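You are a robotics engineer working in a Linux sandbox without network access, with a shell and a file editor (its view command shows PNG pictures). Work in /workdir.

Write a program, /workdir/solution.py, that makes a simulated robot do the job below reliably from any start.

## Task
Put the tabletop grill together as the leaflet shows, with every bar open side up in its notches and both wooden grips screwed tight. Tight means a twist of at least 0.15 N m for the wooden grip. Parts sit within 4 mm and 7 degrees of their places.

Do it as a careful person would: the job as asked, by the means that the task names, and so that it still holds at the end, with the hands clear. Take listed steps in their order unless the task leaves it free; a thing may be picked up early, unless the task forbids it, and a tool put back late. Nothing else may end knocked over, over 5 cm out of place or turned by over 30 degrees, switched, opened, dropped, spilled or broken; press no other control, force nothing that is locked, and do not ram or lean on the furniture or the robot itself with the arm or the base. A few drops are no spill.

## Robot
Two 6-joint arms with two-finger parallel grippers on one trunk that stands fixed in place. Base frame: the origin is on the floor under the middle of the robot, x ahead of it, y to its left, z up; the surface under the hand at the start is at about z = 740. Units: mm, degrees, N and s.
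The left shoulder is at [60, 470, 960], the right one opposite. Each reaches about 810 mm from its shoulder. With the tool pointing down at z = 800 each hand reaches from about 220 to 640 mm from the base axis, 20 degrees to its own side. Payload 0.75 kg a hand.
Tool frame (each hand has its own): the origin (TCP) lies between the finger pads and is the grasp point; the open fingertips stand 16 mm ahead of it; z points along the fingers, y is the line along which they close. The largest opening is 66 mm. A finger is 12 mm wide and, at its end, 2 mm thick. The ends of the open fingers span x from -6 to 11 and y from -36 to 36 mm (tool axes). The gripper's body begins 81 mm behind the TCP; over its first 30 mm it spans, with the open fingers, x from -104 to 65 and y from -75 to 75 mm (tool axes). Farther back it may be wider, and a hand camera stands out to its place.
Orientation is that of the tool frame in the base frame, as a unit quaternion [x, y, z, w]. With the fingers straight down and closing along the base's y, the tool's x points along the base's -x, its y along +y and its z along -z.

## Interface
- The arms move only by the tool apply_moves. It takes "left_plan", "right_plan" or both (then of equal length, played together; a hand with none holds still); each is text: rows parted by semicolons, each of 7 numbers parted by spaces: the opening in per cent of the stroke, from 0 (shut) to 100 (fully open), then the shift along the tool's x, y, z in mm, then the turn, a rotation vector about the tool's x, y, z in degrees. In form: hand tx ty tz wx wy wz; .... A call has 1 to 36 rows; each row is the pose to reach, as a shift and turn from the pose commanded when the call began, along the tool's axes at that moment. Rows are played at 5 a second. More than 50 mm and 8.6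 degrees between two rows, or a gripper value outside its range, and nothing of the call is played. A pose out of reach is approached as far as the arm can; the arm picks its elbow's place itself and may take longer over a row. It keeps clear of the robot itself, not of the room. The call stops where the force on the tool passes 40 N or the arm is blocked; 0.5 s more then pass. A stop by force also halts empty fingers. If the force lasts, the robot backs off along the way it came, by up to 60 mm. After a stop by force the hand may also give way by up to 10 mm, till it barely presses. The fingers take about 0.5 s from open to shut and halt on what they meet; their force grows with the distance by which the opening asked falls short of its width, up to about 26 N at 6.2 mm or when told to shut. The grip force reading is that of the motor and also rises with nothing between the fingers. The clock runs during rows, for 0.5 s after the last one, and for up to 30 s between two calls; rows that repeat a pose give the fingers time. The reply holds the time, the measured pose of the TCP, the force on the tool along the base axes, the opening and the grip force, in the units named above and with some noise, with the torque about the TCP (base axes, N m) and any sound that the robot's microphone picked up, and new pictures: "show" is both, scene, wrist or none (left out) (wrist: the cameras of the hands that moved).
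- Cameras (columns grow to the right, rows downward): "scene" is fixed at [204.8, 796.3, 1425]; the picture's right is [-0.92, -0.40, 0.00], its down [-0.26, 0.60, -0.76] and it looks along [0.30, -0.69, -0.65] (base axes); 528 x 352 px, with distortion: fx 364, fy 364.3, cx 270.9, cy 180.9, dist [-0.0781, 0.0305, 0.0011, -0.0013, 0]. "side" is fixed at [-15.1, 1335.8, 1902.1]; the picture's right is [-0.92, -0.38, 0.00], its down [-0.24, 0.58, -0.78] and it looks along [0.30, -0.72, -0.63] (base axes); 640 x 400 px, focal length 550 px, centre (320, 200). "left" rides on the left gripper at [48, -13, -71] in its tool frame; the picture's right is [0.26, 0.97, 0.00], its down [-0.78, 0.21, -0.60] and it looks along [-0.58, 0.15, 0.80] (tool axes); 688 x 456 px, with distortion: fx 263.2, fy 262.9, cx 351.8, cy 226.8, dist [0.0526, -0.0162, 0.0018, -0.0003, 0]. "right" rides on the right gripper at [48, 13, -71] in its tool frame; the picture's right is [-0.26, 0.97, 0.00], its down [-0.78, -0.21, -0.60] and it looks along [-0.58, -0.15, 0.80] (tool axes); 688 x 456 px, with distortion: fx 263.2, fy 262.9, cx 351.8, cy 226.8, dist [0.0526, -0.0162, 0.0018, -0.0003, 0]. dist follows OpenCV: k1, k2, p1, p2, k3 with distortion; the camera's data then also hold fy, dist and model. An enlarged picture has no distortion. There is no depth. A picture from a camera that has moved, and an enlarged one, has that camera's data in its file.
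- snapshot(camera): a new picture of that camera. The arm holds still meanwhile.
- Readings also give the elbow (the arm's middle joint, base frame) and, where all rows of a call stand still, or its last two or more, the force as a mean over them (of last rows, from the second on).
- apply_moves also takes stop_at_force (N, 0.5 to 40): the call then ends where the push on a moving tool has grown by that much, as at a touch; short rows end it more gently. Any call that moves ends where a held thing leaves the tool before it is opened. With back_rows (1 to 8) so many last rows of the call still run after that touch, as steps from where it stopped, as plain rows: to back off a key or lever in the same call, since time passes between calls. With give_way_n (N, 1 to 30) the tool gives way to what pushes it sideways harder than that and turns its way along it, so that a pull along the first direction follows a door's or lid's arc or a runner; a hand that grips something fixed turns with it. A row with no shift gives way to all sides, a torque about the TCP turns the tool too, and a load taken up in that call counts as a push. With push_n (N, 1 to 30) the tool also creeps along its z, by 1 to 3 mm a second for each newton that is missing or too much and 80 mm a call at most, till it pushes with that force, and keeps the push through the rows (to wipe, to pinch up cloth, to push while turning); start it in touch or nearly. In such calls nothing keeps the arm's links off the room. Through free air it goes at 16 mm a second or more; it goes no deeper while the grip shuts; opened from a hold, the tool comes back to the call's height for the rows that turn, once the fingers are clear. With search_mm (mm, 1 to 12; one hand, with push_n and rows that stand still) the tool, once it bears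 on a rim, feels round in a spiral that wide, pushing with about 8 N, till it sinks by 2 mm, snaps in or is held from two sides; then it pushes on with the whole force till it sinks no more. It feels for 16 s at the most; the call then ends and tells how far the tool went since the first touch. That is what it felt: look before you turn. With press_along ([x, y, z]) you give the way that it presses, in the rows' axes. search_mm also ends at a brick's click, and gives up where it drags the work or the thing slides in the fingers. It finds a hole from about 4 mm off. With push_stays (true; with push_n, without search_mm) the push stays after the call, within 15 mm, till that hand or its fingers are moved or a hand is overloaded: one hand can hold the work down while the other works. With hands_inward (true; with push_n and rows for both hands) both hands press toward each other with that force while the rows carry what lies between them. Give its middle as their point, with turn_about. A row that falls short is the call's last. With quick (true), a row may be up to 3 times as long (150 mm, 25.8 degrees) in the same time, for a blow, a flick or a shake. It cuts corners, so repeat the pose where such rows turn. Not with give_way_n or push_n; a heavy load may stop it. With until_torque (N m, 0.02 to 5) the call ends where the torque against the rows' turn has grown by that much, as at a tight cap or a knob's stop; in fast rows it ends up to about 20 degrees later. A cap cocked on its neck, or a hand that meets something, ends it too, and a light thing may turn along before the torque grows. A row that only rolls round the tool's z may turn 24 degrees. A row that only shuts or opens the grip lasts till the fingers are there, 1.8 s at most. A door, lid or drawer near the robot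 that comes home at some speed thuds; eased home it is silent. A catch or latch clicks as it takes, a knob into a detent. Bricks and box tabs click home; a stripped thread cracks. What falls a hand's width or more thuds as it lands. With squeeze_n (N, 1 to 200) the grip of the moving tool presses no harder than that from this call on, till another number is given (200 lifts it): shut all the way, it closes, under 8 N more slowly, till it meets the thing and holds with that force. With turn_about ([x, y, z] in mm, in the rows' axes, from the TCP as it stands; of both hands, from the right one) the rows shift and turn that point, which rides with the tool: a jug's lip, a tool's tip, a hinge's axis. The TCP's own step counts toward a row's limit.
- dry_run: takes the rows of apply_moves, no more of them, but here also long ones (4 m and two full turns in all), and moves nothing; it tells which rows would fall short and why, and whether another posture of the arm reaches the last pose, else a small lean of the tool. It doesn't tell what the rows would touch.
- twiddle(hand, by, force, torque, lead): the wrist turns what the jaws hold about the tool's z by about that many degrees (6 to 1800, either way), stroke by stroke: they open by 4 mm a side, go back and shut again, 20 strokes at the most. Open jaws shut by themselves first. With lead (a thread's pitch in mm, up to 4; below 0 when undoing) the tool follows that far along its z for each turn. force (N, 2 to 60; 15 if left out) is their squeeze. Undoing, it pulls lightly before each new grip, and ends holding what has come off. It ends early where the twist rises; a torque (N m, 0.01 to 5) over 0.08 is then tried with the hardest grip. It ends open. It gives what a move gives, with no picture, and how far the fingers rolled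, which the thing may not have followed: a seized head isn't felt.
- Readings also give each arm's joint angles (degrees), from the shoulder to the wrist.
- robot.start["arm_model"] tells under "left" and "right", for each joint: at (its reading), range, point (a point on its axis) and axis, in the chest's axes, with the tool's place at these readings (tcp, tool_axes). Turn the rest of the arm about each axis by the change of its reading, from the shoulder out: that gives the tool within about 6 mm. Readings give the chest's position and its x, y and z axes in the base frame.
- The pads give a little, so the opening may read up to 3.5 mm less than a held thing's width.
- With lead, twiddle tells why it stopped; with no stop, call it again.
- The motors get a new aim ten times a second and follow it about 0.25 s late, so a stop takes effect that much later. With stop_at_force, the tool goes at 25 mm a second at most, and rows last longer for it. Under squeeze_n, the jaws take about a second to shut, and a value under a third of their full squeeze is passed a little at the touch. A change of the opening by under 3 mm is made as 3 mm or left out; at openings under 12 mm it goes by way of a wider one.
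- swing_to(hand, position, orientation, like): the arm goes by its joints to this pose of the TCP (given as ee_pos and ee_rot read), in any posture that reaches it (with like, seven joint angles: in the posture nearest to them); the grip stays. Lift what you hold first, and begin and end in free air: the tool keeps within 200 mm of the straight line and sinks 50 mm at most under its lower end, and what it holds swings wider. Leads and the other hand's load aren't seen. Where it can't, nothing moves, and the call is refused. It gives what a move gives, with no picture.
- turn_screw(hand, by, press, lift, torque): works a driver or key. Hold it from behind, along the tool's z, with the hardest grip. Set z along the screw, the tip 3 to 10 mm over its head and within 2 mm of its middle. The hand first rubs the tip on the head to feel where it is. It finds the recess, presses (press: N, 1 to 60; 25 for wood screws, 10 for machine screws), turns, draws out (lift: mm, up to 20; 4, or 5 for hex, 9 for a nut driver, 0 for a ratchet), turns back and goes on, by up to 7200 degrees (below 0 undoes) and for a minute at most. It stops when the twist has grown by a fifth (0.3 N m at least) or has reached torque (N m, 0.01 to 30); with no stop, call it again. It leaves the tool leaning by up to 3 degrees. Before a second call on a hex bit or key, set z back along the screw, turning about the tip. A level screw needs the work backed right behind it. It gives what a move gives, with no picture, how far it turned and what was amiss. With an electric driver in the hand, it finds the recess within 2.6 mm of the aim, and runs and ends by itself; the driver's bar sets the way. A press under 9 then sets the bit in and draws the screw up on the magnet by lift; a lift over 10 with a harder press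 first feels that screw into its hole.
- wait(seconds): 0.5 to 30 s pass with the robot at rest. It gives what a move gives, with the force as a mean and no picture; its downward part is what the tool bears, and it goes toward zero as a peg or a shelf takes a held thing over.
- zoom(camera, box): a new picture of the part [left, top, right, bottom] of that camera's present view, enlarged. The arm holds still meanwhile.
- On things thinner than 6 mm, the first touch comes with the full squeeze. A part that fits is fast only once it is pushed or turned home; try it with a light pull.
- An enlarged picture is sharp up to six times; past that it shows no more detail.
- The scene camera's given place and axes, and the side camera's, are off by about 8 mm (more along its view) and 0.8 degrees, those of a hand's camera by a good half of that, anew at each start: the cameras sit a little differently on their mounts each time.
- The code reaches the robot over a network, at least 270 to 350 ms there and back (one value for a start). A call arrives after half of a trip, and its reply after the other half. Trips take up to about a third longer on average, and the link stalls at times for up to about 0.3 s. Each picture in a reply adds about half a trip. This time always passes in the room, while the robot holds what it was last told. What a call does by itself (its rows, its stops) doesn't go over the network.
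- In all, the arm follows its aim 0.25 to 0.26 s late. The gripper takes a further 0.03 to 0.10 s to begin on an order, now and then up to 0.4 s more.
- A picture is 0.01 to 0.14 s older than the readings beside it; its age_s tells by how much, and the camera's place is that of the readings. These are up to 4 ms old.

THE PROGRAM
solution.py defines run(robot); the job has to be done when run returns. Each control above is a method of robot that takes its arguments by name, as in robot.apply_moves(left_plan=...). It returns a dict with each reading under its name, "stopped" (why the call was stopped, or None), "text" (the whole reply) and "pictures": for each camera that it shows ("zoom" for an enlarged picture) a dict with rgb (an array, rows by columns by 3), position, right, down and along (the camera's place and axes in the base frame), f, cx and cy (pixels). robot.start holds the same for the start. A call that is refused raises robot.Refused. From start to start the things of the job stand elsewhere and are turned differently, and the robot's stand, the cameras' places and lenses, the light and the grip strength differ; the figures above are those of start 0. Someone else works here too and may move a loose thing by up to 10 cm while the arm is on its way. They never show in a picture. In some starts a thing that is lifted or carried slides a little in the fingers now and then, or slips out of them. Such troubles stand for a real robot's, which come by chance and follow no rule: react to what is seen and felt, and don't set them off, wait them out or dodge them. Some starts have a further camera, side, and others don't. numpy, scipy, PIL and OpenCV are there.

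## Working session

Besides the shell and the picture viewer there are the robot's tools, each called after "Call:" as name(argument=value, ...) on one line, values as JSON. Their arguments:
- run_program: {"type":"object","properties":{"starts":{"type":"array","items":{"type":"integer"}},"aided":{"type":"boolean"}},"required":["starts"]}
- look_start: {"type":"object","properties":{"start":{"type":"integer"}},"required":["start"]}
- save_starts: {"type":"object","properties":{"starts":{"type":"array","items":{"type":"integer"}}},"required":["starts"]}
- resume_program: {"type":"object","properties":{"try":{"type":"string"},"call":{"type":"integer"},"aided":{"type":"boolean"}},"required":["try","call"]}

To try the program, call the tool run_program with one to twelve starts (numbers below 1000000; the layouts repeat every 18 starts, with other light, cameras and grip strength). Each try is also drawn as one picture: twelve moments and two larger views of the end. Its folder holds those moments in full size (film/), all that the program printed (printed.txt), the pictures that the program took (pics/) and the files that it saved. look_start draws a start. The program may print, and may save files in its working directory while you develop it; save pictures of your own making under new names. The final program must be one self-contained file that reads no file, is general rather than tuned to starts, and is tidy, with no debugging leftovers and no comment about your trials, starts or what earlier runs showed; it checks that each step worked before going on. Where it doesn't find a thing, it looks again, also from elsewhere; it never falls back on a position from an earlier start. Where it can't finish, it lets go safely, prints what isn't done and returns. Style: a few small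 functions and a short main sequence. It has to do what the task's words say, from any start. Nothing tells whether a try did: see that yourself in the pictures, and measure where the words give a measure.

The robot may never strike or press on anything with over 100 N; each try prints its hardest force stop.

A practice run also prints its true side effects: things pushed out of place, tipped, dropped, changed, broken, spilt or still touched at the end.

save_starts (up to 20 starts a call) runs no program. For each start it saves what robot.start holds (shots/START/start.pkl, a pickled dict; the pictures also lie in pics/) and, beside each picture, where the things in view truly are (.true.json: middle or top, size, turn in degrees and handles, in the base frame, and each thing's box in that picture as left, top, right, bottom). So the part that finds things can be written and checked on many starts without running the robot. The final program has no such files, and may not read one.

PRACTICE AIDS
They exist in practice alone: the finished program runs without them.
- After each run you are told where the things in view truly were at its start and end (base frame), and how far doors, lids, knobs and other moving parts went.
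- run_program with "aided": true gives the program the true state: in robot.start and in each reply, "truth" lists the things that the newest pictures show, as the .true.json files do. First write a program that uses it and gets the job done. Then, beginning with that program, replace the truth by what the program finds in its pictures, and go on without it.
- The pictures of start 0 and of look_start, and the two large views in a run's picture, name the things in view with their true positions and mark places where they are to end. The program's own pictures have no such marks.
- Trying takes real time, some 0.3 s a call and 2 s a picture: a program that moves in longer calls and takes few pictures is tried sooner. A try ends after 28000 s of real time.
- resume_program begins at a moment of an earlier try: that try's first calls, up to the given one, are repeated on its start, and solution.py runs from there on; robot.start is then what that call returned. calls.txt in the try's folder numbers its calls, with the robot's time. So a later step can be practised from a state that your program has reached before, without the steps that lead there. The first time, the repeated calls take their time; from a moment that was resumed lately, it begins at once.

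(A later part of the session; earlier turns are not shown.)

```bash
cd /workdir; grep -an "STOPPED\|TROUBLE" runs/033_start133/log.txt | cut -c1-250; echo; awk -F'[][ ]+' '$2>=740 && $2<=840' runs/033_start133/log.txt | grep -av "  see \|    held\|  hunt" | cut -c1-220
```

```text
884:[ 766  1492] STOPPED apply_moves stopped in row 4 (left hand): the torque grew by the amount asked; the commanded pose is now the measured one
887:[ 766  1492] TROUBLE the fingers have slid off the wooden grip
908:[ 791  1542] STOPPED apply_moves stopped in row 2 (left hand): the torque grew by the amount asked; the commanded pose is now the measured one
957:[ 838  1619] STOPPED apply_moves stopped in row 10 (right hand): the force on the tool passed its limit at 40 N (the readings are from after the stop); the commanded pose is now the measured one
960:[ 838  1619] TROUBLE stopped in row 10 (right hand): the force on the tool passed its limit at 40 N (the readings are from after the stop); the commanded pose is now the measured one
1045:[ 890  1737] STOPPED apply_moves stopped in row 21 (left hand): the torque grew by the amount asked; the commanded pose is now the measured one

[ 740  1422]     nudge left moved [-0.4   1.41 -1.49] err [-0.51 -0.61 -1.49] max 1.0 elbow 55 F [8.1, -5.6, 2.1]
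[ 741  1424]     nudge left moved [-0.81 -0.01 -5.16] err [-1.77 -0.59 -3.58] max 1.9 elbow 55 F [-4.6, 0.4, 2.6]
[ 742  1425]     nudge left moved [ 0.8   0.1  -1.12] err [-0.75 -0.63  3.38] max 1.0 elbow 55 F [7.2, -6.4, 14.8]
[ 743  1426]     nudge left moved [-0.1  0.   0. ] err [-0.87 -0.62  1.79] max 1.1 elbow 55 F [-10.5, 2.6, 11.2]
[ 743  1426] inserted 3.3 grip15 [-0.04  0.14  0.02  0.1   0.68  3.31]
[ 744  1429]   roll left -44->147 tcp [-1.46 -0.1  57.63] w 26.2 T -0.01 F [2.0, -5.1, 9.9]
[ 746  1434]   roll left 148->-159 tcp [-2.   -0.22 55.53] w 34.3 T -0.02 F [6.3, -3.9, 0.7]
[ 747  1435]     nudge left moved [-0.27 -0.75 -1.64] err [ 1.19  0.57 -0.1 ] max 1.7 elbow 56 F [17.0, -8.0, -3.4]
[ 749  1444]   roll left -161->148 tcp [-1.16  0.23 53.99] w 26.2 T 0.05 F [6.1, -3.9, -0.4]
[ 751  1449]   roll left 148->-159 tcp [-1.51 -0.5  54.19] w 34.3 T -0.01 F [-6.4, 3.0, -2.7]
[ 753  1456]   roll left -160->148 tcp [-0.68 -0.33 54.  ] w 26.2 T 0.07 F [-5.7, 1.7, 0.2]
[ 755  1461]   roll left 148->-159 tcp [-1.3   0.56 56.79] w 34.3 T -0.06 F [3.6, -0.5, -1.0]
[ 757  1469]   roll left -160->147 tcp [-2.16  0.52 56.28] w 26.2 T 0.06 F [3.3, -2.8, -0.4]
[ 759  1474]   roll left 148->-159 tcp [-2.44  0.82 57.68] w 34.0 T 0.03 F [-7.4, 4.0, -1.9]
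[ 760  1475]     nudge left moved [-2.49 -1.8  -4.7 ] err [-0.04 -1.12 -1.02] max 1.5 elbow 57 F [19.5, -11.3, -3.2]
[ 762  1484]   roll left -160->147 tcp [-1.05 -0.33 52.48] w 26.2 T 0.13 F [13.2, -6.2, -0.2]
[ 764  1489]   roll left 147->-159 tcp [-0.96  1.28 55.76] w 34.3 T -0.01 F [-10.7, 6.1, -1.9]
[ 766  1492] STOPPED apply_moves stopped in row 4 (left hand): the torque grew by the amount asked; the commanded pose is now the measured one
[ 766  1492]   text apply_moves ['stopped in row 4 (left hand): the torque grew by the amount asked; the commanded pose is now the measured one']
[ 766  1492]   roll left -160->-129 tcp [ 5.48  7.91 57.  ] w 7.6 T 0.05 F [5.5, -6.2, 1.9]
[ 766  1492] TROUBLE the fingers have slid off the wooden grip
[ 767  1496]     move right 17 err [2.26 2.86 3.28] 0.36 dq [ 0.4   0.44 -0.98  0.1   0.29  0.5 ] F [7.2, 2.2, 3.7] w 65.9
[ 769  1500]     move left 5 err [-0.01  7.77 -6.26] 1.75 dq [-0.67  0.77 -0.23 -0.09  0.94  0.29] F [-0.7, -0.4, -5.8] w 8.1
[ 770  1502]     move left 4 err [-1.04  7.52 -5.73] 1.97 dq [-0.49  0.48  0.21 -0.4   0.89  0.66] F [-1.2, 1.7, -6.7] w 65.6
[ 773  1510]     move left 12 err [-3.17 -1.75 -1.13] 0.31 dq [ 0.53 -0.36  0.49 -0.08  0.17  0.6 ] F [9.1, -1.9, 5.4] w 65.6
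[ 773  1510] route grip15 2.1 left [  0.  -0.   0.   4.   0. -37.] goal
[ 773  1510] route grip16 11.4 right [  0.  -0.   0.   4.   0. -37.] relay [286. -20. 757.] 1.0
[ 774  1521]     move left 12 err [-0.17  0.77 -0.19] 0.41 dq [-0.14 -0.19  0.4   0.22 -0.25 -0.51] F [-16.7, 9.6, -1.4] w 65.6
[ 777  1526]     move left 3 err [ 2.17  1.26 -0.92] 0.19 dq [-0.16  0.34 -0.45 -0.17  0.04 -0.18] F [11.9, -6.6, -2.7] w 65.6
[ 780  1530]     move left 5 err [1.65 0.38 1.73] 0.39 dq [-0.06 -0.12 -0.12 -0.15 -0.12  0.  ] F [4.0, -1.3, 4.3] w 37.8
[ 781  1531]     nudge left moved [-2.99 -1.5  -1.76] err [-1.39 -1.15 -0.03] max 1.8 elbow 59 F [3.9, 0.1, 3.5]
[ 782  1532]     nudge left moved [ 0.09  1.79 -1.58] err [-1.35  0.7  -1.61] max 1.6 elbow 59 F [-6.5, 3.5, 2.6]
[ 783  1533]     nudge left moved [-0.   -0.01 -1.39] err [-1.39  0.65 -3.  ] max 1.7 elbow 59 F [-16.7, 8.0, 0.9]
[ 784  1534]     nudge left moved [ 2.6  -1.31 -0.37] err [ 1.37 -0.84 -3.38] max 1.6 elbow 59 F [5.0, -2.6, 3.7]
[ 785  1535]     nudge left moved [-0.09  1.43 -1.3 ] err [1.4  0.71 2.13] max 1.6 elbow 59 F [3.3, -1.2, 2.5]
[ 786  1536]     nudge left moved [-1.69 -0.6  -5.1 ] err [-0.23  0.03  2.97] max 0.2 elbow 60 F [2.9, -0.8, 4.4]
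[ 787  1538]     nudge left moved [-0.71 -0.52 -7.88] err [-1.02 -0.61 -0.66] max 1.2 elbow 60 F [2.1, -1.5, 3.8]
[ 788  1539]     nudge left moved [1.5  2.32 0.2 ] err [ 0.55  1.86 -0.46] max 2.0 elbow 60 F [-6.4, 2.7, -4.3]
[ 789  1540]     nudge left moved [-0.09 -2.4   0.68] err [ 0.48 -0.65  0.22] max 0.9 elbow 60 F [5.8, -2.5, -2.8]
[ 791  1542] STOPPED apply_moves stopped in row 2 (left hand): the torque grew by the amount asked; the commanded pose is now the measured one
[ 791  1542]   text apply_moves ['stopped in row 2 (left hand): the torque grew by the amount asked; the commanded pose is now the measured one']
[ 791  1542]   roll left -46->-44 tcp [ 0.16  0.92 57.4 ] w 25.9 T -0.27 F [-5.8, 3.5, 0.3]
[ 792  1543]   roll left -44->-42 tcp [ 0.1   0.83 57.4 ] w 25.9 T 0.26 F [-3.8, 2.1, -0.4]
[ 793  1545]   roll left -42->-38 tcp [ 0.02  0.89 57.4 ] w 26.2 T 0.19 F [0.5, 0.3, 1.3]
[ 794  1546]   roll left -38->-34 tcp [-0.18  0.78 57.09] w 26.2 T 0.27 F [14.1, -7.9, 6.3]
[ 795  1547]   roll left -34->-30 tcp [ 0.27  0.36 57.41] w 26.2 T 0.29 F [-8.2, 4.2, -0.4]
[ 795  1547] SCREWED True
[ 797  1550]     move left 5 err [-1.26  0.67 -6.1 ] 1.32 dq [ 0.03  0.94 -0.57 -0.09  0.64  0.9 ] F [-1.1, 0.1, -7.2] w 38.1
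[ 798  1552]     move left 4 err [-0.75  0.07 -5.78] 1.66 dq [ 0.03  0.94 -0.62  0.01  0.62  1.39] F [-1.3, 0.7, -6.8] w 65.9
[ 802  1555] relocated grip15 c=[542.9 211.  784.1] yaw=19.6 tilt=0.2 seat0 [ 0.14 -0.13  0.05 -0.2  -0.06  0.13]
[ 802  1555] PUT grip15 c=[542.9 211.  784.1] yaw=19.6 tilt=0.2 seat0 [ 0.14 -0.13  0.05 -0.2  -0.06  0.13]
[ 802  1555] route grip16 0.5 right [  0.  -0.   0.   4.   0. -37.] goal
[ 802  1555] pick grip16 c=[ 392.9 -262.2  773.6] yaw=-92.8 tilt=0.7
[ 803  1560]     move right 9 err [5.47 2.7  3.82] 0.42 dq [-0.13  0.67 -1.87  0.1   1.31  0.21] F [2.0, 1.1, 5.2] w 65.9
[ 806  1564]     move right 6 err [4.12 2.75 2.22] 0.23 dq [-0.06  0.36 -1.18  0.21  0.67 -0.25] F [1.9, 1.5, 4.0] w 38.1
[ 807  1565]     nudge right moved [-4.59 -3.   -2.75] err [-0.58 -0.46 -0.53] max 0.7 elbow 109 F [2.0, 0.5, 1.2]
[ 808  1566]     nudge right moved [ 0.36  0.48 -4.97] err [-0.2   0.38  1.3 ] max 0.6 elbow 110 F [2.4, 2.0, 4.1]
[ 809  1568]     nudge right moved [ 0.21 -0.39 -8.05] err [-0.05 -0.14 -0.8 ] max 0.2 elbow 110 F [2.9, 0.2, 3.6]
[ 810  1569]     nudge right moved [ 0.24  0.41 -3.01] err [0.23 0.32 0.44] max 0.4 elbow 111 F [3.2, 1.6, 3.4]
[ 811  1570] picked w 26.2 [0.   0.05 0.   1.13 0.   0.82]
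[ 811  1570] lower grip16
[ 812  1574]     move right 12 err [2.86 4.23 3.57] 0.44 dq [-0.21  0.59 -1.84  0.3   0.95 -0.13] F [2.7, 4.9, 3.7] w 26.2
[ 817  1585]     move left 11 err [ 1.99 -0.17  0.41] 0.27 dq [-0.13  0.18 -0.23 -0.25 -0.05  0.1 ] F [1.5, 0.5, 6.2] w 65.9
[ 819  1586] insert grip16 c=[268.2  24.5 804.2] yaw=64.4 tilt=0.8 seat1 [ 0.42  0.62 -0.1   3.66  0.02 20.04]
[ 820  1588]     nudge right moved [ 1.5  -0.99  1.5 ] err [3.64 2.6  1.5 ] max 4.5 elbow 66 F [8.0, 16.2, -2.7]
[ 821  1590]     nudge right moved [-4.4  -3.56 -0.66] err [-0.56 -0.63  0.84] max 1.0 elbow 68 F [7.3, 17.5, -2.5]
[ 822  1591]     nudge right moved [0.04 1.02 0.07] err [-0.44  0.72  0.91] max 1.0 elbow 69 F [6.5, 13.8, -2.5]
[ 823  1592]     nudge right moved [ 0.56 -0.5  -0.84] err [-0.41 -0.34  0.07] max 0.7 elbow 68 F [-6.2, -14.5, -0.1]
[ 824  1593]     nudge right moved [-0.67 -0.51 -4.65] err [-0.42 -1.05 -0.15] max 1.2 elbow 68 F [2.0, 3.4, 3.4]
[ 825  1594]     nudge right moved [-0.13  1.45 -2.44] err [-0.88  0.93  2.06] max 1.4 elbow 68 F [1.1, 5.7, 9.9]
[ 826  1595]     nudge right moved [ 0.76  1.08 -0.15] err [-0.25  2.12  4.35] max 2.2 elbow 68 F [-4.2, -8.3, 2.9]
[ 827  1596]     nudge right moved [ 1.04 -1.74 -6.14] err [-0.02 -1.5  -6.14] max 1.6 elbow 68 F [-6.7, -10.9, 0.2]
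[ 828  1597]     nudge right moved [-0.28 -0.   -1.48] err [-0.28 -1.69  3.02] max 1.8 elbow 68 F [-8.6, -20.1, 7.4]
[ 829  1598]     nudge right moved [ 0.01  0.21 -0.09] err [-0.2  -1.5   4.12] max 1.6 elbow 68 F [-5.0, -14.4, 14.2]
[ 829  1598] inserted 5.2 grip16 [-0.12  0.33 -0.18  0.06 -0.58  5.16]
[ 830  1602]   roll right -1->147 tcp [-0.46  0.04 56.85] w 26.2 T -0.01 F [-7.4, -15.7, 13.8]
[ 832  1606]   roll right 147->-159 tcp [-5.89 -3.29 61.25] w 34.3 T 0.0 F [-5.3, -11.1, -0.2]
[ 833  1608]     nudge right moved [-1.63 -7.05 -7.84] err [ 1.42 -1.16 -0.58] max 2.1 elbow 67 F [4.2, 6.9, 1.8]
[ 834  1609]     nudge right moved [-1.49 -0.36 -0.15] err [-0.16 -1.55 -0.74] max 1.7 elbow 67 F [-6.1, -12.1, -0.5]
[ 836  1615]   roll right -159->147 tcp [-2.06 -0.05 58.59] w 26.2 T -0.01 F [-5.2, -9.4, 0.8]
[ 838  1619] STOPPED apply_moves stopped in row 10 (right hand): the force on the tool passed its limit at 40 N (the readings are from after the stop); the commanded pose is now the measured one
[ 838  1619]   text apply_moves ['stops so far: 1, the hardest at 40 N', 'stopped in row 10 (right hand): the force on the tool passed its limit at 40 N (the readings are from after the stop); the commanded pose is now t
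[ 838  1619]   roll right 148->-24 tcp [  9.13 -11.81  66.55] w 34.0 T -0.03 F [-5.2, -11.5, -1.0]
[ 838  1619] TROUBLE stopped in row 10 (right hand): the force on the tool passed its limit at 40 N (the readings are from after the stop); the commanded pose is now the measured one
[ 839  1624]   text apply_moves ['stops so far: 1, the hardest at 40 N']
[ 840  1626]   text apply_moves ['stops so far: 1, the hardest at 40 N']
[ 840  1626]     move left 9 err [ 0.73 -0.27  0.71] 0.39 dq [ 0.1   0.01 -0.12 -0.1  -0.12  0.4 ] F [2.3, -0.3, -5.0] w 65.9
```

```bash
cd /workdir; cat src/e_parts.py; grep -n -i "grip" src/b_shapes.py; sed -n 1,183p src/g_motion.py
```

```text
# ---------------------------------------------------------------- the parts and their places

Kind = collections.namedtuple("Kind", "name shape tint core least stances spins grasps seats", defaults=[(), ()])
Grasp = collections.namedtuple("Grasp", "tool opening width cost sink", defaults=[0])

GREY, RED, AMBER = np.array([-6, 0, 6, 1.8]), np.array([3, -3, 0, -1.7]), np.array([2, 0, -2, -0.7])
ANY_COLOUR = np.array([0, 0, 0, 0.5])
ONE_WAY, BOTH_WAYS, ALL_ROUND = turn("z", [0]), turn("z", [0, 180]), turn("z", np.arange(0, 360, 15))
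RACK_SEATS, HOLDER_SEATS, PEG_SEATS = shift(0, np.arange(-90, 91, 30), 14.5), shift(0, [56, 94], 8), shift(125, [-35, -85], 8)


def loaded(carrier, part, seats):
    return Shape(carrier.solids + [carry(seat, solid) for seat in seats for solid in part.solids], spacing=6)


def pinches(offsets, ys, z, opening, width, cost=0):
    """Grasps across a long part with the fingertips down to height z; the hand may lean along the part."""
    return [Grasp(shift(x, y, z + abs(lean) / 14) @ turn("y", 180 + lean) @ shift(-4, 0, -16), opening, width,
                  cost + (lean / 25) ** 2 + 1.5 * (x / max(1, *offsets)) ** 2)
            for x in offsets for y in ys for lean in range(-40, 41, 8)]


def floor_pinches(shape, rolls):
    """Grasps from above across a long part that has rolled over. The fingertips sink until they touch what it lies on."""
    grasps = []
    for roll in rolls:
        points = carry(turn("x", roll), shape.skin)
        ys = points[abs(points[:, 0]) < 25, 1]
        floor, width = turn("x", -roll) @ shift(0, (ys.min() + ys.max()) / 2, points[:, 2].min()), np.ptp(ys)
        grasps += [grasp._replace(tool=floor @ grasp.tool, sink=2.5) for grasp in pinches((-15, 15), [0], 3, round(width) + 9, width, 4)]
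    return grasps


def round_grasps(z, depth, leans, opening, width):
    """Grasps across a round part's axis at height z, with the fingertips depth beyond that point."""
    return [Grasp(shift(z=z) @ turn("y", 180 + lean) @ shift(-3 * (lean != 0), 0, depth - 16), opening, width, 0)
            for lean in leans]


def along(half, y, z):
    return block(np.linspace(-half, half, 8 // len(y)), y, [z])


BOX = Kind("firebox", FIREBOX, GREY, along(100, (-30, 65), 60), 0.5, ONE_WAY, ONE_WAY)
PARTS_BOARD = Kind("parts board", loaded(BOARD, BEARER, HOLDER_SEATS), GREY, along(110, (56, 94), 26), 0.4, ONE_WAY, ONE_WAY)
BAR_RACK = Kind("bar rack", loaded(RACK, BAR, RACK_SEATS), GREY, along(70, (-60, 60), 24), 0.4, ONE_WAY, BOTH_WAYS)
COAL_PAN = Kind("coal pan", PAN, GREY, along(72, (-25, 25), 10), 0.52, ONE_WAY, BOTH_WAYS,
                pinches((-8, 0, 8), [0], 20, 22, 5.6), shift([0], 17.5, 50))
GREASE_CUP = Kind("grease cup", CUP, RED, block((-9, 9), (-9, 9), (8, 26)), 0.25, turn("y", [0, 90]), ALL_ROUND,
                  round_grasps(26, 6, (0, 12, -12, 24, -24, 36, -36), 46, 34)
                  + round_grasps(17, 6, (45, -45, 65, -65, 90, -90, 115, -115, 135, -135), 46, 34),
                  shift([0], -78.5, 19))
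GREASE_GUTTER = Kind("grease gutter", GUTTER, GREY, along(95, [0], 8), 0.55, turn("x", [0, 90, 180]), BOTH_WAYS,
                     pinches((-40, -20, 0, 20, 40), (-10.2, 10.2), 6, 11, 1.6) + floor_pinches(GUTTER, (90, -90, 180)),
                     shift([0], -70, 78.3))
NOTCHED_BEARER = Kind("bearer", BEARER, GREY, along(115, [0], 18), 0.42, turn("x", [0, 90]), BOTH_WAYS,
                      pinches((-30, -15, 0, 15, 30), [0], 14, 18, 4) + pinches((-30, -15, 15, 30), [0], 20, 14, 4, 2)
                      + floor_pinches(BEARER, (90, -90)), shift(0, [67.5, -32.5], 72))
GRILL_BAR = Kind("bar", BAR, GREY, along(80, [0], 9), 0.55, turn("x", [0, 61, 90, 180]), BOTH_WAYS,
                 pinches((-30, -15, 0, 15, 30), [0], 8.5, 24, 16) + pinches((-20, 0, 20), (-7.35, 7.35), 9.5, 11, 1.3, 8)
                 + floor_pinches(BAR, (61, -61, 90, -90, 180)), shift(np.arange(-90, 91, 30), 17.5, 100) @ turn("z", 90))
WOODEN_GRIP = Kind("wooden grip", GRIP, AMBER, block((-6, 6), (-6, 6), (6, 40)), 0.55, turn("y", [0, 90]), ALL_ROUND,
                   round_grasps(43, 6, [0], 38, 27.6) + round_grasps(36, 7, (25, -25, 40, -40, 50, -50, 65, -65, 90, -90), 38, 27.6)
                   + round_grasps(28, 7, (115, -115, 135, -135), 38, 27.6)
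                   + [Grasp(shift(z=25) @ turn("z", a) @ turn("x", 90) @ shift(-3, 0, -9 - a / 4), 62, 50, 2) for a in (0, 5, 10)],
                   shift([-168, 168], 0, 19))
LEAFLET_ORDER = (COAL_PAN, GREASE_CUP, GREASE_GUTTER, NOTCHED_BEARER, GRILL_BAR, WOODEN_GRIP)


142:def gripper_solids(width):
156:    return Shape(gripper_solids(66)[3:4], mirrored([np.linspace(a, b, 2) for a, b in ends], 1), 1.5)
163:GRIP = Shape([lathe(0, 0, [(11, 0), (11, 12)]),
# ---------------------------------------------------------------- moving

HOME = np.array([10, -20, 100, 0, 90, 0.0])
HAND_BALLS = np.array([[0, 0, -200, 55], [0, 0, -145, 55], [0, 0, -95, 80], [-85, 0, -115, 42], [55, 0, -80, 38],
                       [0, 0, -45, 62], [0, 0, 0, 40]])
TRUNK = [block((0, 183), (-585, 585), (TABLE, 848))] + [lathe(*shoulder(side)[:2], [(radius, TABLE), (radius, top)])
                                                        for side in (-1, 1) for radius, top in ((115, 920), (75, 1100))]


class Trouble(Exception):
    """A step that did not go as planned."""


@functools.lru_cache(None)
def hand_points(width):
    solids = gripper_solids(width)
    return np.concatenate([skin(solids[:2], 4), skin(solids[2:], 14)])


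def bulk(arm):
    """Points on the hand and on what it holds, in the tool's axes."""
    if arm.held:
        return np.concatenate([hand_points(round(arm.width)), carry(arm.held.pose, arm.held.shape.skin)])
    return hand_points(round(max(arm.width, arm.opening)))


def obstacles(world, *but):
    return relief_of(world.known(*but), TRUNK + world.barriers)


def balls(arm, q):
    """Spheres round the forearm, the hand and what it holds."""
    frames, own = links(arm.side, q), HAND_BALLS
    if arm.held:
        own = np.concatenate([own, np.insert(carry(arm.held.pose, arm.held.kind.core), 3, 25, 1)])
    forearm = shift(z=np.arange(0, 300, 60))[:, :3, 3]
    return np.concatenate([carry(frames[2], forearm), carry(frames[5], own[:, :3])], -2), np.r_[[45] * 5, own[:, 3]]


def arm_gap(arm, q, other, other_q):
    (a, ra), (b, rb) = balls(arm, q), balls(other, other_q)
    return (norm(a[..., :, None, :] - b[..., None, :, :], axis=-1) - ra[:, None] - rb).min((-1, -2))


def order(world, control, **arguments):
    """Calls one of the robot's controls and takes the readings."""
    try:
        reply = getattr(world.robot, control)(**arguments)
    except world.robot.Refused as refusal:
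        raise Trouble(refusal)
    for arm in world.arms:
        arm.read(reply)
    return reply


def note_stop(arm, reply):
    """After a stop, or a pose out of reach, the commanded pose is no longer known well."""
    reason = reply["stopped"] or ("out of reach" in reply["text"] and "a pose was out of reach")
    if reason:
        arm.aim, arm.sense, arm.adrift = arm.q + lead(arm, arm.q, 0), np.zeros(6), True
        if arm.held and "left the tool" in reason:
            arm.held.lose()
    return reason


def lead(arm, q, sense):
    """How far ahead of each joint its aim lies while it turns in this sense. The shoulder's grows with its load."""
    load = 0.68 * np.sin((q[1] + 11) * DEG) + 0.41 * np.sin((q[1] + q[2]) * DEG)
    play, sag = np.array([[0.13, 0.47 + 0.78 * load, 0.38, 0.17, 0.19, 0.13], [0, 1.68 * load, 0.33, 0, 0.1, 0]])
    return sense * play - sag - arm.trim


def swing(world, arm, q):
    """Goes to joint angles by the robot's own means, after which the commanded pose is known."""
    aim = q + lead(arm, q, 0)
    T = forward(arm.side, aim)
    reply = order(world, "swing_to", hand=arm.name, position=T[:3, 3].tolist(), like=np.insert(q, 2, 0).tolist(),
                  orientation=Rotation.from_matrix(T[:3, :3]).as_quat().tolist())
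    arm.aim, arm.sense, arm.adrift = aim, np.zeros(6), False
    if note_stop(arm, reply):
        raise Trouble(reply["stopped"])


def command(world, arm, aims, **options):
    """Sends joint aims as rows; returns why the robot stopped, if it did."""
    for first in range(0, len(aims), 22):
        part = np.array(aims[first:first + 22])
        steps = step_of(inv(forward(arm.side, arm.aim)) @ forward(arm.side, part))
        rows = ";".join(" ".join(f"{v:.3f}" for v in (arm.opening / OPEN * 100, *step[3:], *step[:3])) for step in steps)
        reply = order(world, "apply_moves", squeeze_n=arm.squeeze, **{arm.name + "_plan": rows}, **options)
        arm.aim = part[-1]
        if reason := note_stop(arm, reply):
            return reason


def between(arm, start, end, stride=45.0):
    """Joint angles on the way from start to end, at most stride apart."""
    T = forward(arm.side, np.linspace(start, end, 9))
    steps = step_of(inv(T[:-1]) @ T[1:])
    count = 8 * max(norm(steps[:, 3:], axis=1).max() / stride, norm(steps[:, :3], axis=1).max() / 7.5)
    return list(np.linspace(start, end, int(count) + 2)[1:])


def follow(world, arm, path, onward=False):
    """Goes along joint angles, each joint led by as much as it trails. onward builds on the lead that it has now."""
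    at, aims = arm.q, [arm.aim]
    extra = onward * (arm.aim - at - lead(arm, at, arm.sense))
    for q in path:
        moves = abs(q - at) > 0.03
        arm.sense, at = np.where(moves, np.sign(q - at), arm.sense), np.where(moves, q, at)
        aims += between(arm, aims[-1], at + lead(arm, at, arm.sense) + extra)
    world.drift(arm, abs(np.diff([arm.q, *path], axis=0)).sum(0))
    if reason := command(world, arm, aims[1:] + aims[-1:] * (not onward)):
        raise Trouble(reason)


def line(arm, start, end, stride):
    step = step_of(inv(start) @ end)
    count = int(max(norm(step[3:]) / stride, norm(step[:3]) / 5)) + 1
    return list(arm.joints(start @ frame(np.outer(np.arange(1, count + 1) / count, step))))


def nudge(world, arm, tool, marks, least=0.55):
    """A short step that brings marks (tool axes) to where they are at a tool pose.
    Shoulder and elbow have much play, so they turn back only for more than least degrees."""
    points, twists, weights = carry(arm.tool(), marks), arm.tool_slopes(arm.q)[:, :6].T, (1, 1, 0.5)
    J = ((np.cross(twists[:, None, :3] * DEG, points) + twists[:, None, 3:]) * weights).reshape(6, -1).T
    error = ((carry(tool, marks) - points) * weights).ravel()
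    if abs(error).max() > 60:
        raise Trouble("the hand is far from its place")
    step = np.linalg.lstsq(J, error, rcond=None)[0]
    free = (step * arm.sense >= 0) | (abs(step) > (0, least, least, 0, 0, 0))
    follow(world, arm, [arm.q + np.linalg.lstsq(J * free, error, rcond=None)[0]], onward=True)


def settle(world, arm, tool, marks, within):
    """Corrects in free air until the marks are at their places."""
    for _ in range(4):
        if norm((carry(arm.tool(), marks) - carry(tool, marks)) * (1, 1, 0.3), axis=1).max() < within:
            break
        nudge(world, arm, tool, marks)


def is_in_way(arm, path, other):
    return arm_gap(arm, np.array(path), other, other.q).min() < 15


def way(world, arm, goal, relief):
    """The lowest clear path to joint angles, if there is one: straight up, across by the joints, straight down."""
    points, ends, other = bulk(arm), arm.tool(np.array([arm.q, goal])), world.other(arm)
    heights = (0, 25, 50, 80, 120, 170, 230, 300)
    for up, down in sorted(itertools.product(heights, heights), key=sum):
        rise = line(arm, ends[0], shift(z=up) @ ends[0], 15) if up else [arm.q]
        fall = line(arm, ends[1], shift(z=down) @ ends[1], 25)[::-1] if down else []
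        across = between(arm, rise[-1], (fall + [goal])[0], 15)
        path = rise + across[2::3] + fall + [goal]
        if joint_room(np.array(path)).min() < -6 or other.held and goal is not HOME and is_in_way(arm, path, other):
            continue
        if relief.room(carry(arm.tool(np.array(rise[-1:] + across)), points), 10).min() > 12:
            return path


def travel(world, arm, goal):
    """Goes to joint angles through free air; the other arm makes room unless it holds something."""
    if arm.adrift:
        arm.adrift = False
        swing(world, arm, arm.joints(shift(z=20) @ arm.tool()).clip(JOINT_LOW - 3, JOINT_HIGH))
    other, path = world.other(arm), way(world, arm, goal, obstacles(world))
    if path is None:
        raise Trouble("no clear way")
    if goal is not HOME and norm(other.q - HOME) > 5 and is_in_way(arm, path, other):
        travel(world, other, HOME)
    follow(world, arm, path)
    arm.trim += 0.1 * (arm.q - goal).clip(-0.5, 0.5) * (abs(path[0] - goal) > 3)


def set_opening(world, arm, opening):
    """Lets the arm go slack where it is and moves the fingers."""
    arm.opening, arm.sense = opening, 0.5 * arm.sense
    aims = between(arm, arm.aim, arm.q + lead(arm, arm.q, arm.sense))
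    command(world, arm, aims + aims[-1:])
```

```bash
cd /workdir; for r in runs/033_start* runs/032_start* runs/031_start* runs/030_start*; do grep -a -B1 -A1 "slid off the wooden\|passed its limit\|blocked" $r/log.txt | grep -a "roll\|slid\|STOPPED" | sed "s|^|$(basename $r) |" | cut -c1-190; done | head -70
```

```text
033_start128 [ 719  1404]   roll right -160->-78 tcp [11.54 10.69 56.94] w 0.0 T -0.01 F [4.2, 4.1, 0.0]
033_start128 [ 719  1404] TROUBLE the fingers have slid off the wooden grip
033_start133 [ 766  1492]   roll left -160->-129 tcp [ 5.48  7.91 57.  ] w 7.6 T 0.05 F [5.5, -6.2, 1.9]
033_start133 [ 766  1492] TROUBLE the fingers have slid off the wooden grip
033_start133 [ 836  1615]   roll right -159->147 tcp [-2.06 -0.05 58.59] w 26.2 T -0.01 F [-5.2, -9.4, 0.8]
033_start133 [ 838  1619] STOPPED apply_moves stopped in row 10 (right hand): the force on the tool passed its limit at 40 N (the readings are from after the stop); the commanded pose is now
033_start133 [ 838  1619]   roll right 148->-24 tcp [  9.13 -11.81  66.55] w 34.0 T -0.03 F [-5.2, -11.5, -1.0]
033_start139 [ 871  1821]   roll right -159->-64 tcp [16.5   5.14 55.9 ] w 0.0 T 0.0 F [-2.5, -1.4, -0.4]
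033_start139 [ 871  1821] TROUBLE the fingers have slid off the wooden grip
030_start111 [1080  2052] STOPPED apply_moves stopped in row 6 (left hand): the force on the tool passed its limit at 103 N (the readings are from after the stop); the commanded pose is now 
030_start111 [1082  2055] STOPPED apply_moves stopped in row 7 (left hand): the force on the tool passed its limit at 40 N (the readings are from after the stop); the commanded pose is now t
030_start123 [ 838  1650]   roll right -160->-35 tcp [13.3   3.82 55.37] w 0.0 T 0.02 F [-4.7, -3.0, -0.2]
030_start123 [ 838  1650] TROUBLE the fingers have slid off the wooden gripgrep: runs/031_start*/log.txt: No such file or directory
```

```bash
cd /workdir; sed -n 95,166p src/b_shapes.py; cat dev/common.py | head -40; dev/lg.sh 033_start133 840 900 170 | grep -av "  see \|    held\|  hunt\|nudge\|stops so far"
```

```text
def tray(x, y, floor, top, wall):
    return ([block((-x, x), (-y, y), floor)] + mirrored([block((-x, x), (y - wall, y), (floor[1], top))], 1)
            + mirrored([block((x - wall, x), (wall - y, y - wall), (floor[1], top))], 0))


def firebox_shape():
    """Origin: on the table under the middle of the board, which stands on feet. The ring is toward -y."""
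    end = tray(122, 72, (46, 50), 95, 3)[:3] + mirrored([block((-40, 40), (39, 42), (50, 57))], 1)
    half = [block((119, 122), (-69, 69), (50, 80)), block((86.5, 89.5), (-20, 20), (50, 57)),
            prism([(-47.4, 80), (47.4, 80), (47.4, 92), (44.4, 95), (-44.4, 95), (-47.4, 92)], (119, 122), 0),
            block((90, 109.3), (-102.8, -72), (75.3, 78.3)), block((90, 109.3), (-102.8, -100), (78.3, 85)),
            block((90, 109.3), (-75, -72), (78.3, 85)), block((106.5, 109.3), (-100, -75), (78.3, 85))]
    half += mirrored([prism([(52.6, 80), (69, 80), (69, 95), (55.6, 95), (52.6, 92)], (119, 122), 0),
                      block((105, 119), (55, 69), (17, 46))], 1)
    box = [s + (0, 17.5, 0) for s in end + mirrored(half, 0)]
    board = [block((-1, 1), (-1, 1), (0, 5)), block((-190, 190), (-102.5, 102.5), (5, 17)), lathe(0, -78.5, [(20.8, 17), (20.8, 26)])]
    studs = mirrored([lathe(168, 0, [(3, 17), (3, 29.5)], 12)], 0)
    return Shape(board + box + studs, [circle(0, -78.5, 26, 17.7)])


def bearer_shape():
    teeth = [prism([(x, 28), (x + 30, 28), (x + 21, 37), (x + 9, 37)], (-2, 2), 1) for x in range(-90, 90, 30)]
    ends = mirrored([prism([(90, 28), (130, 28), (130, 37), (99, 37)], (-2, 2), 1)], 0)
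    return Shape([block((-117.5, 117.5), (-2, 2), (0, 8.3)), block((-130, 130), (-2, 2), (8.3, 28))] + teeth + ends)


def bar_shape():
    flank, wall = [(0, 0), (8, 8), (6.7, 8.5), (0, 1.8)], [(8, 8), (8, 17.5), (6.7, 17.5), (6.7, 8.5)]
    lugs = mirrored([prism([(38.3, 1), (47, 1), (47, -1), (44, -4.3), (38.3, -4.3)], (-1.2, 1.2), 1)], 0)
    return Shape(mirrored([prism(flank, (-88, 88), 0), prism(wall, (-88, 88), 0)], 1) + lugs, spacing=3)


def board_shape():
    holders = [block((68, 92), (y + 2.9 * s, y + 8.6 * s), (8, 19.5)) for y in (56, 94) for s in (1, -1)]
    pegs = [lathe(125, y, [(2.3, 8), (2.3, 16)], 12) for y in (-35, -85)]
    return Shape([block((-160, 160), (-112.5, 112.5), (0, 8))] + mirrored(holders, 0) + pegs, outlined=1)


def rack_shape():
    teeth = [prism([(y, 14.5), (y + 30, 14.5), (y + 22.5, 22), (y + 7.5, 22)], (56, 64), 0) for y in range(-90, 90, 30)]
    teeth += mirrored([prism([(90, 14.5), (106, 14.5), (106, 22), (97.5, 22)], (56, 64), 0)], 1)
    rails = mirrored([block((56, 64), (-106, 106), (8, 14.5))] + teeth, 0)
    return Shape([block((-105, 105), (-112.5, 112.5), (0, 8))] + rails, outlined=1)


def gripper_solids(width):
    sections = [(16, -1, 9, 0, 2), (-36, -21, 19, 5, 25), (-50, -27, 32, 7, 30), (-81, -27, 24, 7, 30)]
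    finger = np.concatenate([block((x0, x1), (width / 2 + y0, width / 2 + y1), [z]) for z, x0, x1, y0, y1 in sections])
    return mirrored([finger], 1) + [
        block((-27, 24), (-75, 75), (-111, -81)), block((-32, 32), (-35, 35), (-215, -111)),
        prism([(-104, -95), (-62, -113), (-72, -136), (-114, -118)], (-23, 23), 1),
        prism([(40, -76), (60, -62), (72, -80), (52, -94)], (-27, 27), 1)]


def finger_shape():
    """The clear edges of the open fingers, which show how the hand camera sits on its mount."""
    ends = [((7.3, 33.2, 15.8), (0.7, 33, 15.7)), ((-1.5, 33.2, 13.6), (-25.7, 40.1, -47.7)),
            ((1, 35.5, -4.7), (-15.8, 40.2, -50.1)), ((3, 35.7, -5.7), (9.1, 39.3, -39.1)),
            ((9.2, 35.6, 14.3), (17.2, 54.8, -28.4))]
    return Shape(gripper_solids(66)[3:4], mirrored([np.linspace(a, b, 2) for a, b in ends], 1), 1.5)


FIREBOX, BEARER, BAR, BOARD, RACK = firebox_shape(), bearer_shape(), bar_shape(), board_shape(), rack_shape()
PAN = Shape(tray(85, 37.5, (0, 2), 19.5, 2) + [block((-18.5, 18.5), (-2.8, 2.8), (2, 37.5))], spacing=3)
GUTTER = Shape(tray(105, 11, (0, 1.6), 16.5, 1.6), [circle(0, 0, 1.6, 3.7, 40)], 3)
CUP = Shape([lathe(0, 0, [(14.5, 0), (16.3, 0.8), (17, 2.5), (17, 34)])], [circle(0, 0, 34, 14.3)], 2)
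GRIP = Shape([lathe(0, 0, [(11, 0), (11, 12)]),
              lathe(0, 0, [(11, 12), (13, 13.8), (13.8, 16.5), (13.8, 45), (13.1, 47.5), (11.3, 49.3), (8.8, 50)])], spacing=2)


import pickle,glob,json,sys,time,os
def load_src(names): exec(compile(''.join(open(glob.glob(f'/workdir/src/{n}_*.py')[0]).read() for n in names),'src','exec'),globals())
def dsurvey(s):
    f=glob.glob(f'/workdir/runs/*_start{s}/survey.pkl')[0]; L=pickle.load(open(f,'rb'))
    for e in L: e[1]['rgb']=cv2.imdecode(e[1]['rgb'],1)
    return L
def truths(s):
    seen={}
    for f in glob.glob(f'/workdir/shots/{s%18}/pics/*.true.json'):
        for t in json.load(open(f))['things']: seen[(t['name'],tuple(t['centre']))]=t
    return [seen[k] for k in sorted(seen)]
def campose(p):
    T=shift(*p['position']); T[:3,:3]=Rotation.from_matrix(np.column_stack([p['right'],p['down'],p['along']])).as_matrix(); return T
def overlay(pic,items,gain=1.5,text=''):
    im=np.ascontiguousarray((255*(pic.rgb/255.)**(1/gain)).astype(np.uint8))
    for k,(sh,M,scr) in enumerate(items):
        for u in pic.project(carry(M,sh.points[visible(pic,sh,M,scr)])): cv2.circle(im,tuple(np.round(u*16).astype(int)),12,[(0,255,0),(0,255,255),(255,0,255)][k%3],-1,cv2.LINE_AA,4)
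    cv2.putText(im,text,(4,im.shape[0]-8),0,.6,(255,255,0),2)
    return im
def montage(ims,cols=2,sc=1,path='/workdir/pics/m.png'):
    ims=[cv2.resize(i,None,fx=sc,fy=sc,interpolation=cv2.INTER_AREA if sc<1 else cv2.INTER_CUBIC) for i in ims]
    H=max(i.shape[0] for i in ims);W=max(i.shape[1] for i in ims); m=np.zeros((H*((len(ims)+cols-1)//cols),W*cols,3),np.uint8)
    for k,i in enumerate(ims): m[k//cols*H:,k%cols*W:][:i.shape[0],:i.shape[1]]=i
    cv2.imwrite(path,m[...,::-1])
STARTS=[0,1,2,3,4,5,6,7,8,9,10,13,14,15,16,17]
os.system('rm -f /workdir/pics/m.png')
[ 840  1626]     move left 9 err [ 0.73 -0.27  0.71] 0.39 dq [ 0.1   0.01 -0.12 -0.1  -0.12  0.4 ] F [2.3, -0.3, -5.0] w 65.9
[ 842  1629]     move right 6 err [ 0.78 -0.44 -4.35] 0.10 dq [-0.11  0.26  0.38  0.04 -0.64 -0.05] F [-0.1, -1.0, -5.9] w 42.1
[ 843  1631]     move right 4 err [ 1.23  0.37 -4.07] 0.27 dq [-0.09  0.39  0.07 -0.03 -0.44  0.17] F [-1.6, -2.2, -6.2] w 65.9
[ 845  1637]     move right 16 err [1.06 0.72 2.67] 0.27 dq [ 0.26  0.2  -0.67 -0.23  0.32  0.1 ] F [8.4, 2.9, 4.6] w 65.9
[ 845  1637] route grip16 1.8 left [  0.  -0.   0.   4.   0. -37.] goal
[ 847  1645]     move left 15 err [ 1.37 -1.12  3.87] 0.73 dq [-0.01 -0.3  -0.26 -0.22  0.02  0.51] F [-5.8, 13.7, -0.6] w 65.9
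[ 850  1649]     move left 2 err [ 1.85 -0.97  2.27] 0.15 dq [-0.08  0.19 -0.79 -0.15  0.61 -0.09] F [6.0, -14.8, -2.1] w 65.9
[ 853  1654]     move left 6 err [ 3.61 -2.1   3.91] 0.62 dq [-0.19 -0.09 -0.67 -0.19  0.17 -0.07] F [1.7, -3.5, 3.5] w 38.1
[ 863  1666]   roll left 56->147 tcp [-1.14  0.97 60.93] w 26.2 T 0.05 F [-1.2, 0.5, 0.9]
[ 865  1671]   roll left 147->-160 tcp [-2.32  2.09 62.52] w 34.0 T -0.03 F [0.0, -0.3, -1.5]
[ 869  1680]   roll left -160->147 tcp [ 0.2  -0.31 53.64] w 25.9 T 0.11 F [-3.4, 3.1, -0.2]
[ 871  1685]   roll left 148->-159 tcp [-1.39  0.36 54.54] w 34.0 T -0.01 F [0.4, -1.9, -1.0]
[ 873  1691]   roll left -159->147 tcp [-0.09 -0.01 54.25] w 26.2 T 0.04 F [-1.9, -1.3, 0.4]
[ 875  1696]   roll left 147->-160 tcp [-2.    1.82 56.43] w 34.3 T 0.05 F [1.1, -3.7, -1.2]
[ 879  1708]   roll left -158->148 tcp [ 0.94 -4.57 53.05] w 26.2 T 0.06 F [-4.1, 4.3, -0.2]
[ 881  1713]   roll left 148->-159 tcp [-1.85 -3.58 54.86] w 34.3 T 0.05 F [-0.7, 1.7, -2.1]
[ 884  1722]   roll left -160->147 tcp [-1.07 -0.08 54.86] w 26.2 T 0.04 F [-2.1, 2.6, -2.0]
[ 886  1727]   roll left 148->-159 tcp [-2.47  0.13 55.87] w 34.3 T -0.03 F [-2.4, 3.5, -2.1]
[ 890  1737] STOPPED apply_moves stopped in row 21 (left hand): the torque grew by the amount asked; the commanded pose is now the measured one
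[ 890  1737]   roll left -159->146 tcp [-1.34  0.95 53.21] w 26.2 T -0.2 F [1.1, -3.3, 1.8]
[ 891  1738]   roll left 146->148 tcp [-1.37  1.09 53.2 ] w 26.2 T 0.32 F [3.0, -6.5, 1.8]
[ 892  1739]   roll left 148->151 tcp [-1.17  1.21 53.19] w 26.2 T 0.32 F [1.8, -6.8, 1.7]
[ 893  1740]   roll left 151->155 tcp [-0.89  0.9  53.2 ] w 26.2 T 0.35 F [-0.8, 0.6, 0.7]
[ 894  1741]   roll left 155->159 tcp [-0.86  1.13 53.2 ] w 26.2 T 0.41 F [2.6, -7.1, 1.7]
[ 894  1741] SCREWED True
[ 896  1744]     move left 6 err [-0.8   1.75 -4.61] 1.08 dq [ 0.05  0.46  0.15 -0.17  0.03  0.99] F [0.0, -1.0, -6.7] w 38.1
[ 897  1746]     move left 4 err [-0.44  1.03 -5.14] 1.36 dq [-0.02  0.66 -0.08  0.04  0.2   1.08] F [-0.8, 1.4, -6.9] w 65.9
```

```bash
cd /workdir; sed -n 1,110p src/d_world.py; sed -n 825,842p runs/033_start133/calls.txt | cut -c1-260
```

```text
# ---------------------------------------------------------------- what is known of arms and things

FINGERS = finger_shape()
OPEN, FULL_SQUEEZE = 66.0, 200


@functools.lru_cache(None)
def gripper_shape(width, solids=None):
    return Shape(gripper_solids(width)[:solids], spacing=50)


def variance(spread):
    return np.diag(np.square(np.array(spread, float)))


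class Arm:
    """An arm's readings and errors: offsets of its six joints, of its base and of its camera."""

    def __init__(self, name, start):
        self.name, self.side = name, 1 if name == "right" else -1
        self.errors, self.slot, self.mount = np.zeros(18), None, camera_mount(self.side)
        self.aim, self.sense, self.trim, self.opening, self.held = None, np.zeros(6), np.zeros(6), OPEN, None
        self.adrift, self.squeeze = False, FULL_SQUEEZE
        self.sample = Picture(start["pictures"][name])
        self.cast = self.colour_cast()
        self.read(start)
        self.bias = (self.given_tool(start["pictures"][name]) - forward(self.side, self.q))[:3, 3]

    def colour_cast(self):
        """The fingers serve as a grey card."""
        spots = np.concatenate(mirrored([np.linspace((4, 34, 4), (12, 44, -32), 20)], 1))
        colour = np.median(self.sample.at(self.sample.log, self.sample.project(carry(inv(self.mount), spots))[None])[0], 0)
        return colour - colour.mean()

    def read(self, reply):
        """The joint readings are coarse, so the finer reading of the tool's place sharpens them."""
        q = np.delete(reply[self.name + "_joint angles"], 2)
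        tcp = forward(self.side, q)[:3, 3]
        J = (adjoint(shift(*-tcp)) @ jacobian(self.side, q))[3:]
        self.q = q + np.linalg.pinv(J) @ (reply[self.name + "_ee_pos"] - tcp)
        self.width, self.torque = reply[self.name + "_grip_width"], reply[self.name + "_torque"]

    def given_tool(self, data):
        axes = Rotation.from_matrix(np.column_stack([data["right"], data["down"], data["along"]]))
        return frame([*axes.as_rotvec() / DEG, *data["position"]]) @ inv(self.mount)

    def base(self):
        return shift(*shoulder(self.side)) @ frame(self.errors[6:12]) @ shift(*-shoulder(self.side))

    def tool(self, q=None):
        """Where the tool truly is at these joint readings."""
        return self.base() @ forward(self.side, (self.q if q is None else q) + self.errors[:6])

    def joints(self, tool):
        """The joint readings at which the tool truly is at this pose."""
        return inverse(self.side, inv(self.base()) @ tool) - self.errors[:6]

    def lens(self):
        return self.mount @ frame(self.errors[12:])

    def tool_slopes(self, q):
        return np.hstack([jacobian(self.side, q + self.errors[:6]), adjoint(shift(*shoulder(self.side))), np.zeros((6, 6))])

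    def first_doubt(self):
        """The hand may be turned by some degrees against its reading, but is shifted by some millimetres only."""
        doubt = variance([1.2, 0.8, 0.8, 2.5, 2, 2.5, 0.15, 0.15, 0.05, 2, 2, 1.2, 0.5, 0.5, 0.5, 4, 4, 8])
        middle = shift(400, -100 * self.side, 800)
        G = (adjoint(inv(middle)) @ self.tool_slopes(inverse(self.side, middle @ turn("y", 180))))[3:]
        return inv(inv(doubt) + G.T @ G / 5 ** 2)


class Thing:
    """pose is in the base frame, in the tool's axes while an arm holds the thing, and None while it is lost."""

    def __init__(self, kind):
        self.kind, self.pose, self.holder, self.grasp, self.slot, self.tight = kind, None, None, None, None, False
        self.last, self.source, self.failures, self.misses = (450, 0), None, 0, 0

    @property
    def shape(self):
        return self.kind.shape

    def where(self):
        return self.holder.tool() @ self.pose if self.holder else self.pose

    def bears(self, poses):
        return (abs(inv(self.pose) @ poses)[..., :2, 3] < self.shape.high[:2]).all(-1)

    def lose(self):
        if self.pose is not None:
            self.last = tuple(self.where()[:2, 3])
        if self.holder:
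            self.holder.held = None
        self.pose, self.holder, self.tight = None, None, False


View = collections.namedtuple("View", "picture arm q width")


def camera_of(view):
    return view.arm.tool(view.q) @ view.arm.lens()


class World:
    """A Kalman filter over the errors of both arms and the poses of all things."""

    def __init__(self, robot, arms, things):
        self.robot, self.arms, self.things, self.barriers, self.table = robot, arms, things, [], None
        self.box, self.board, self.rack = things[:3]
        self.tries = collections.Counter()
825 1593.9 s apply_moves
826 1595.0 s apply_moves
827 1596.1 s apply_moves
828 1597.1 s apply_moves
829 1598.2 s apply_moves
830 1601.5 s apply_moves
831 1602.7 s apply_moves
832 1606.4 s apply_moves
833 1607.6 s apply_moves
834 1608.6 s apply_moves
835 1609.9 s apply_moves
836 1615.0 s apply_moves
837 1616.3 s apply_moves
838 1619.1 s apply_moves
839 1624.4 s apply_moves
840 1625.7 s apply_moves
841 1627.0 s apply_moves
842 1629.3 s apply_moves
```

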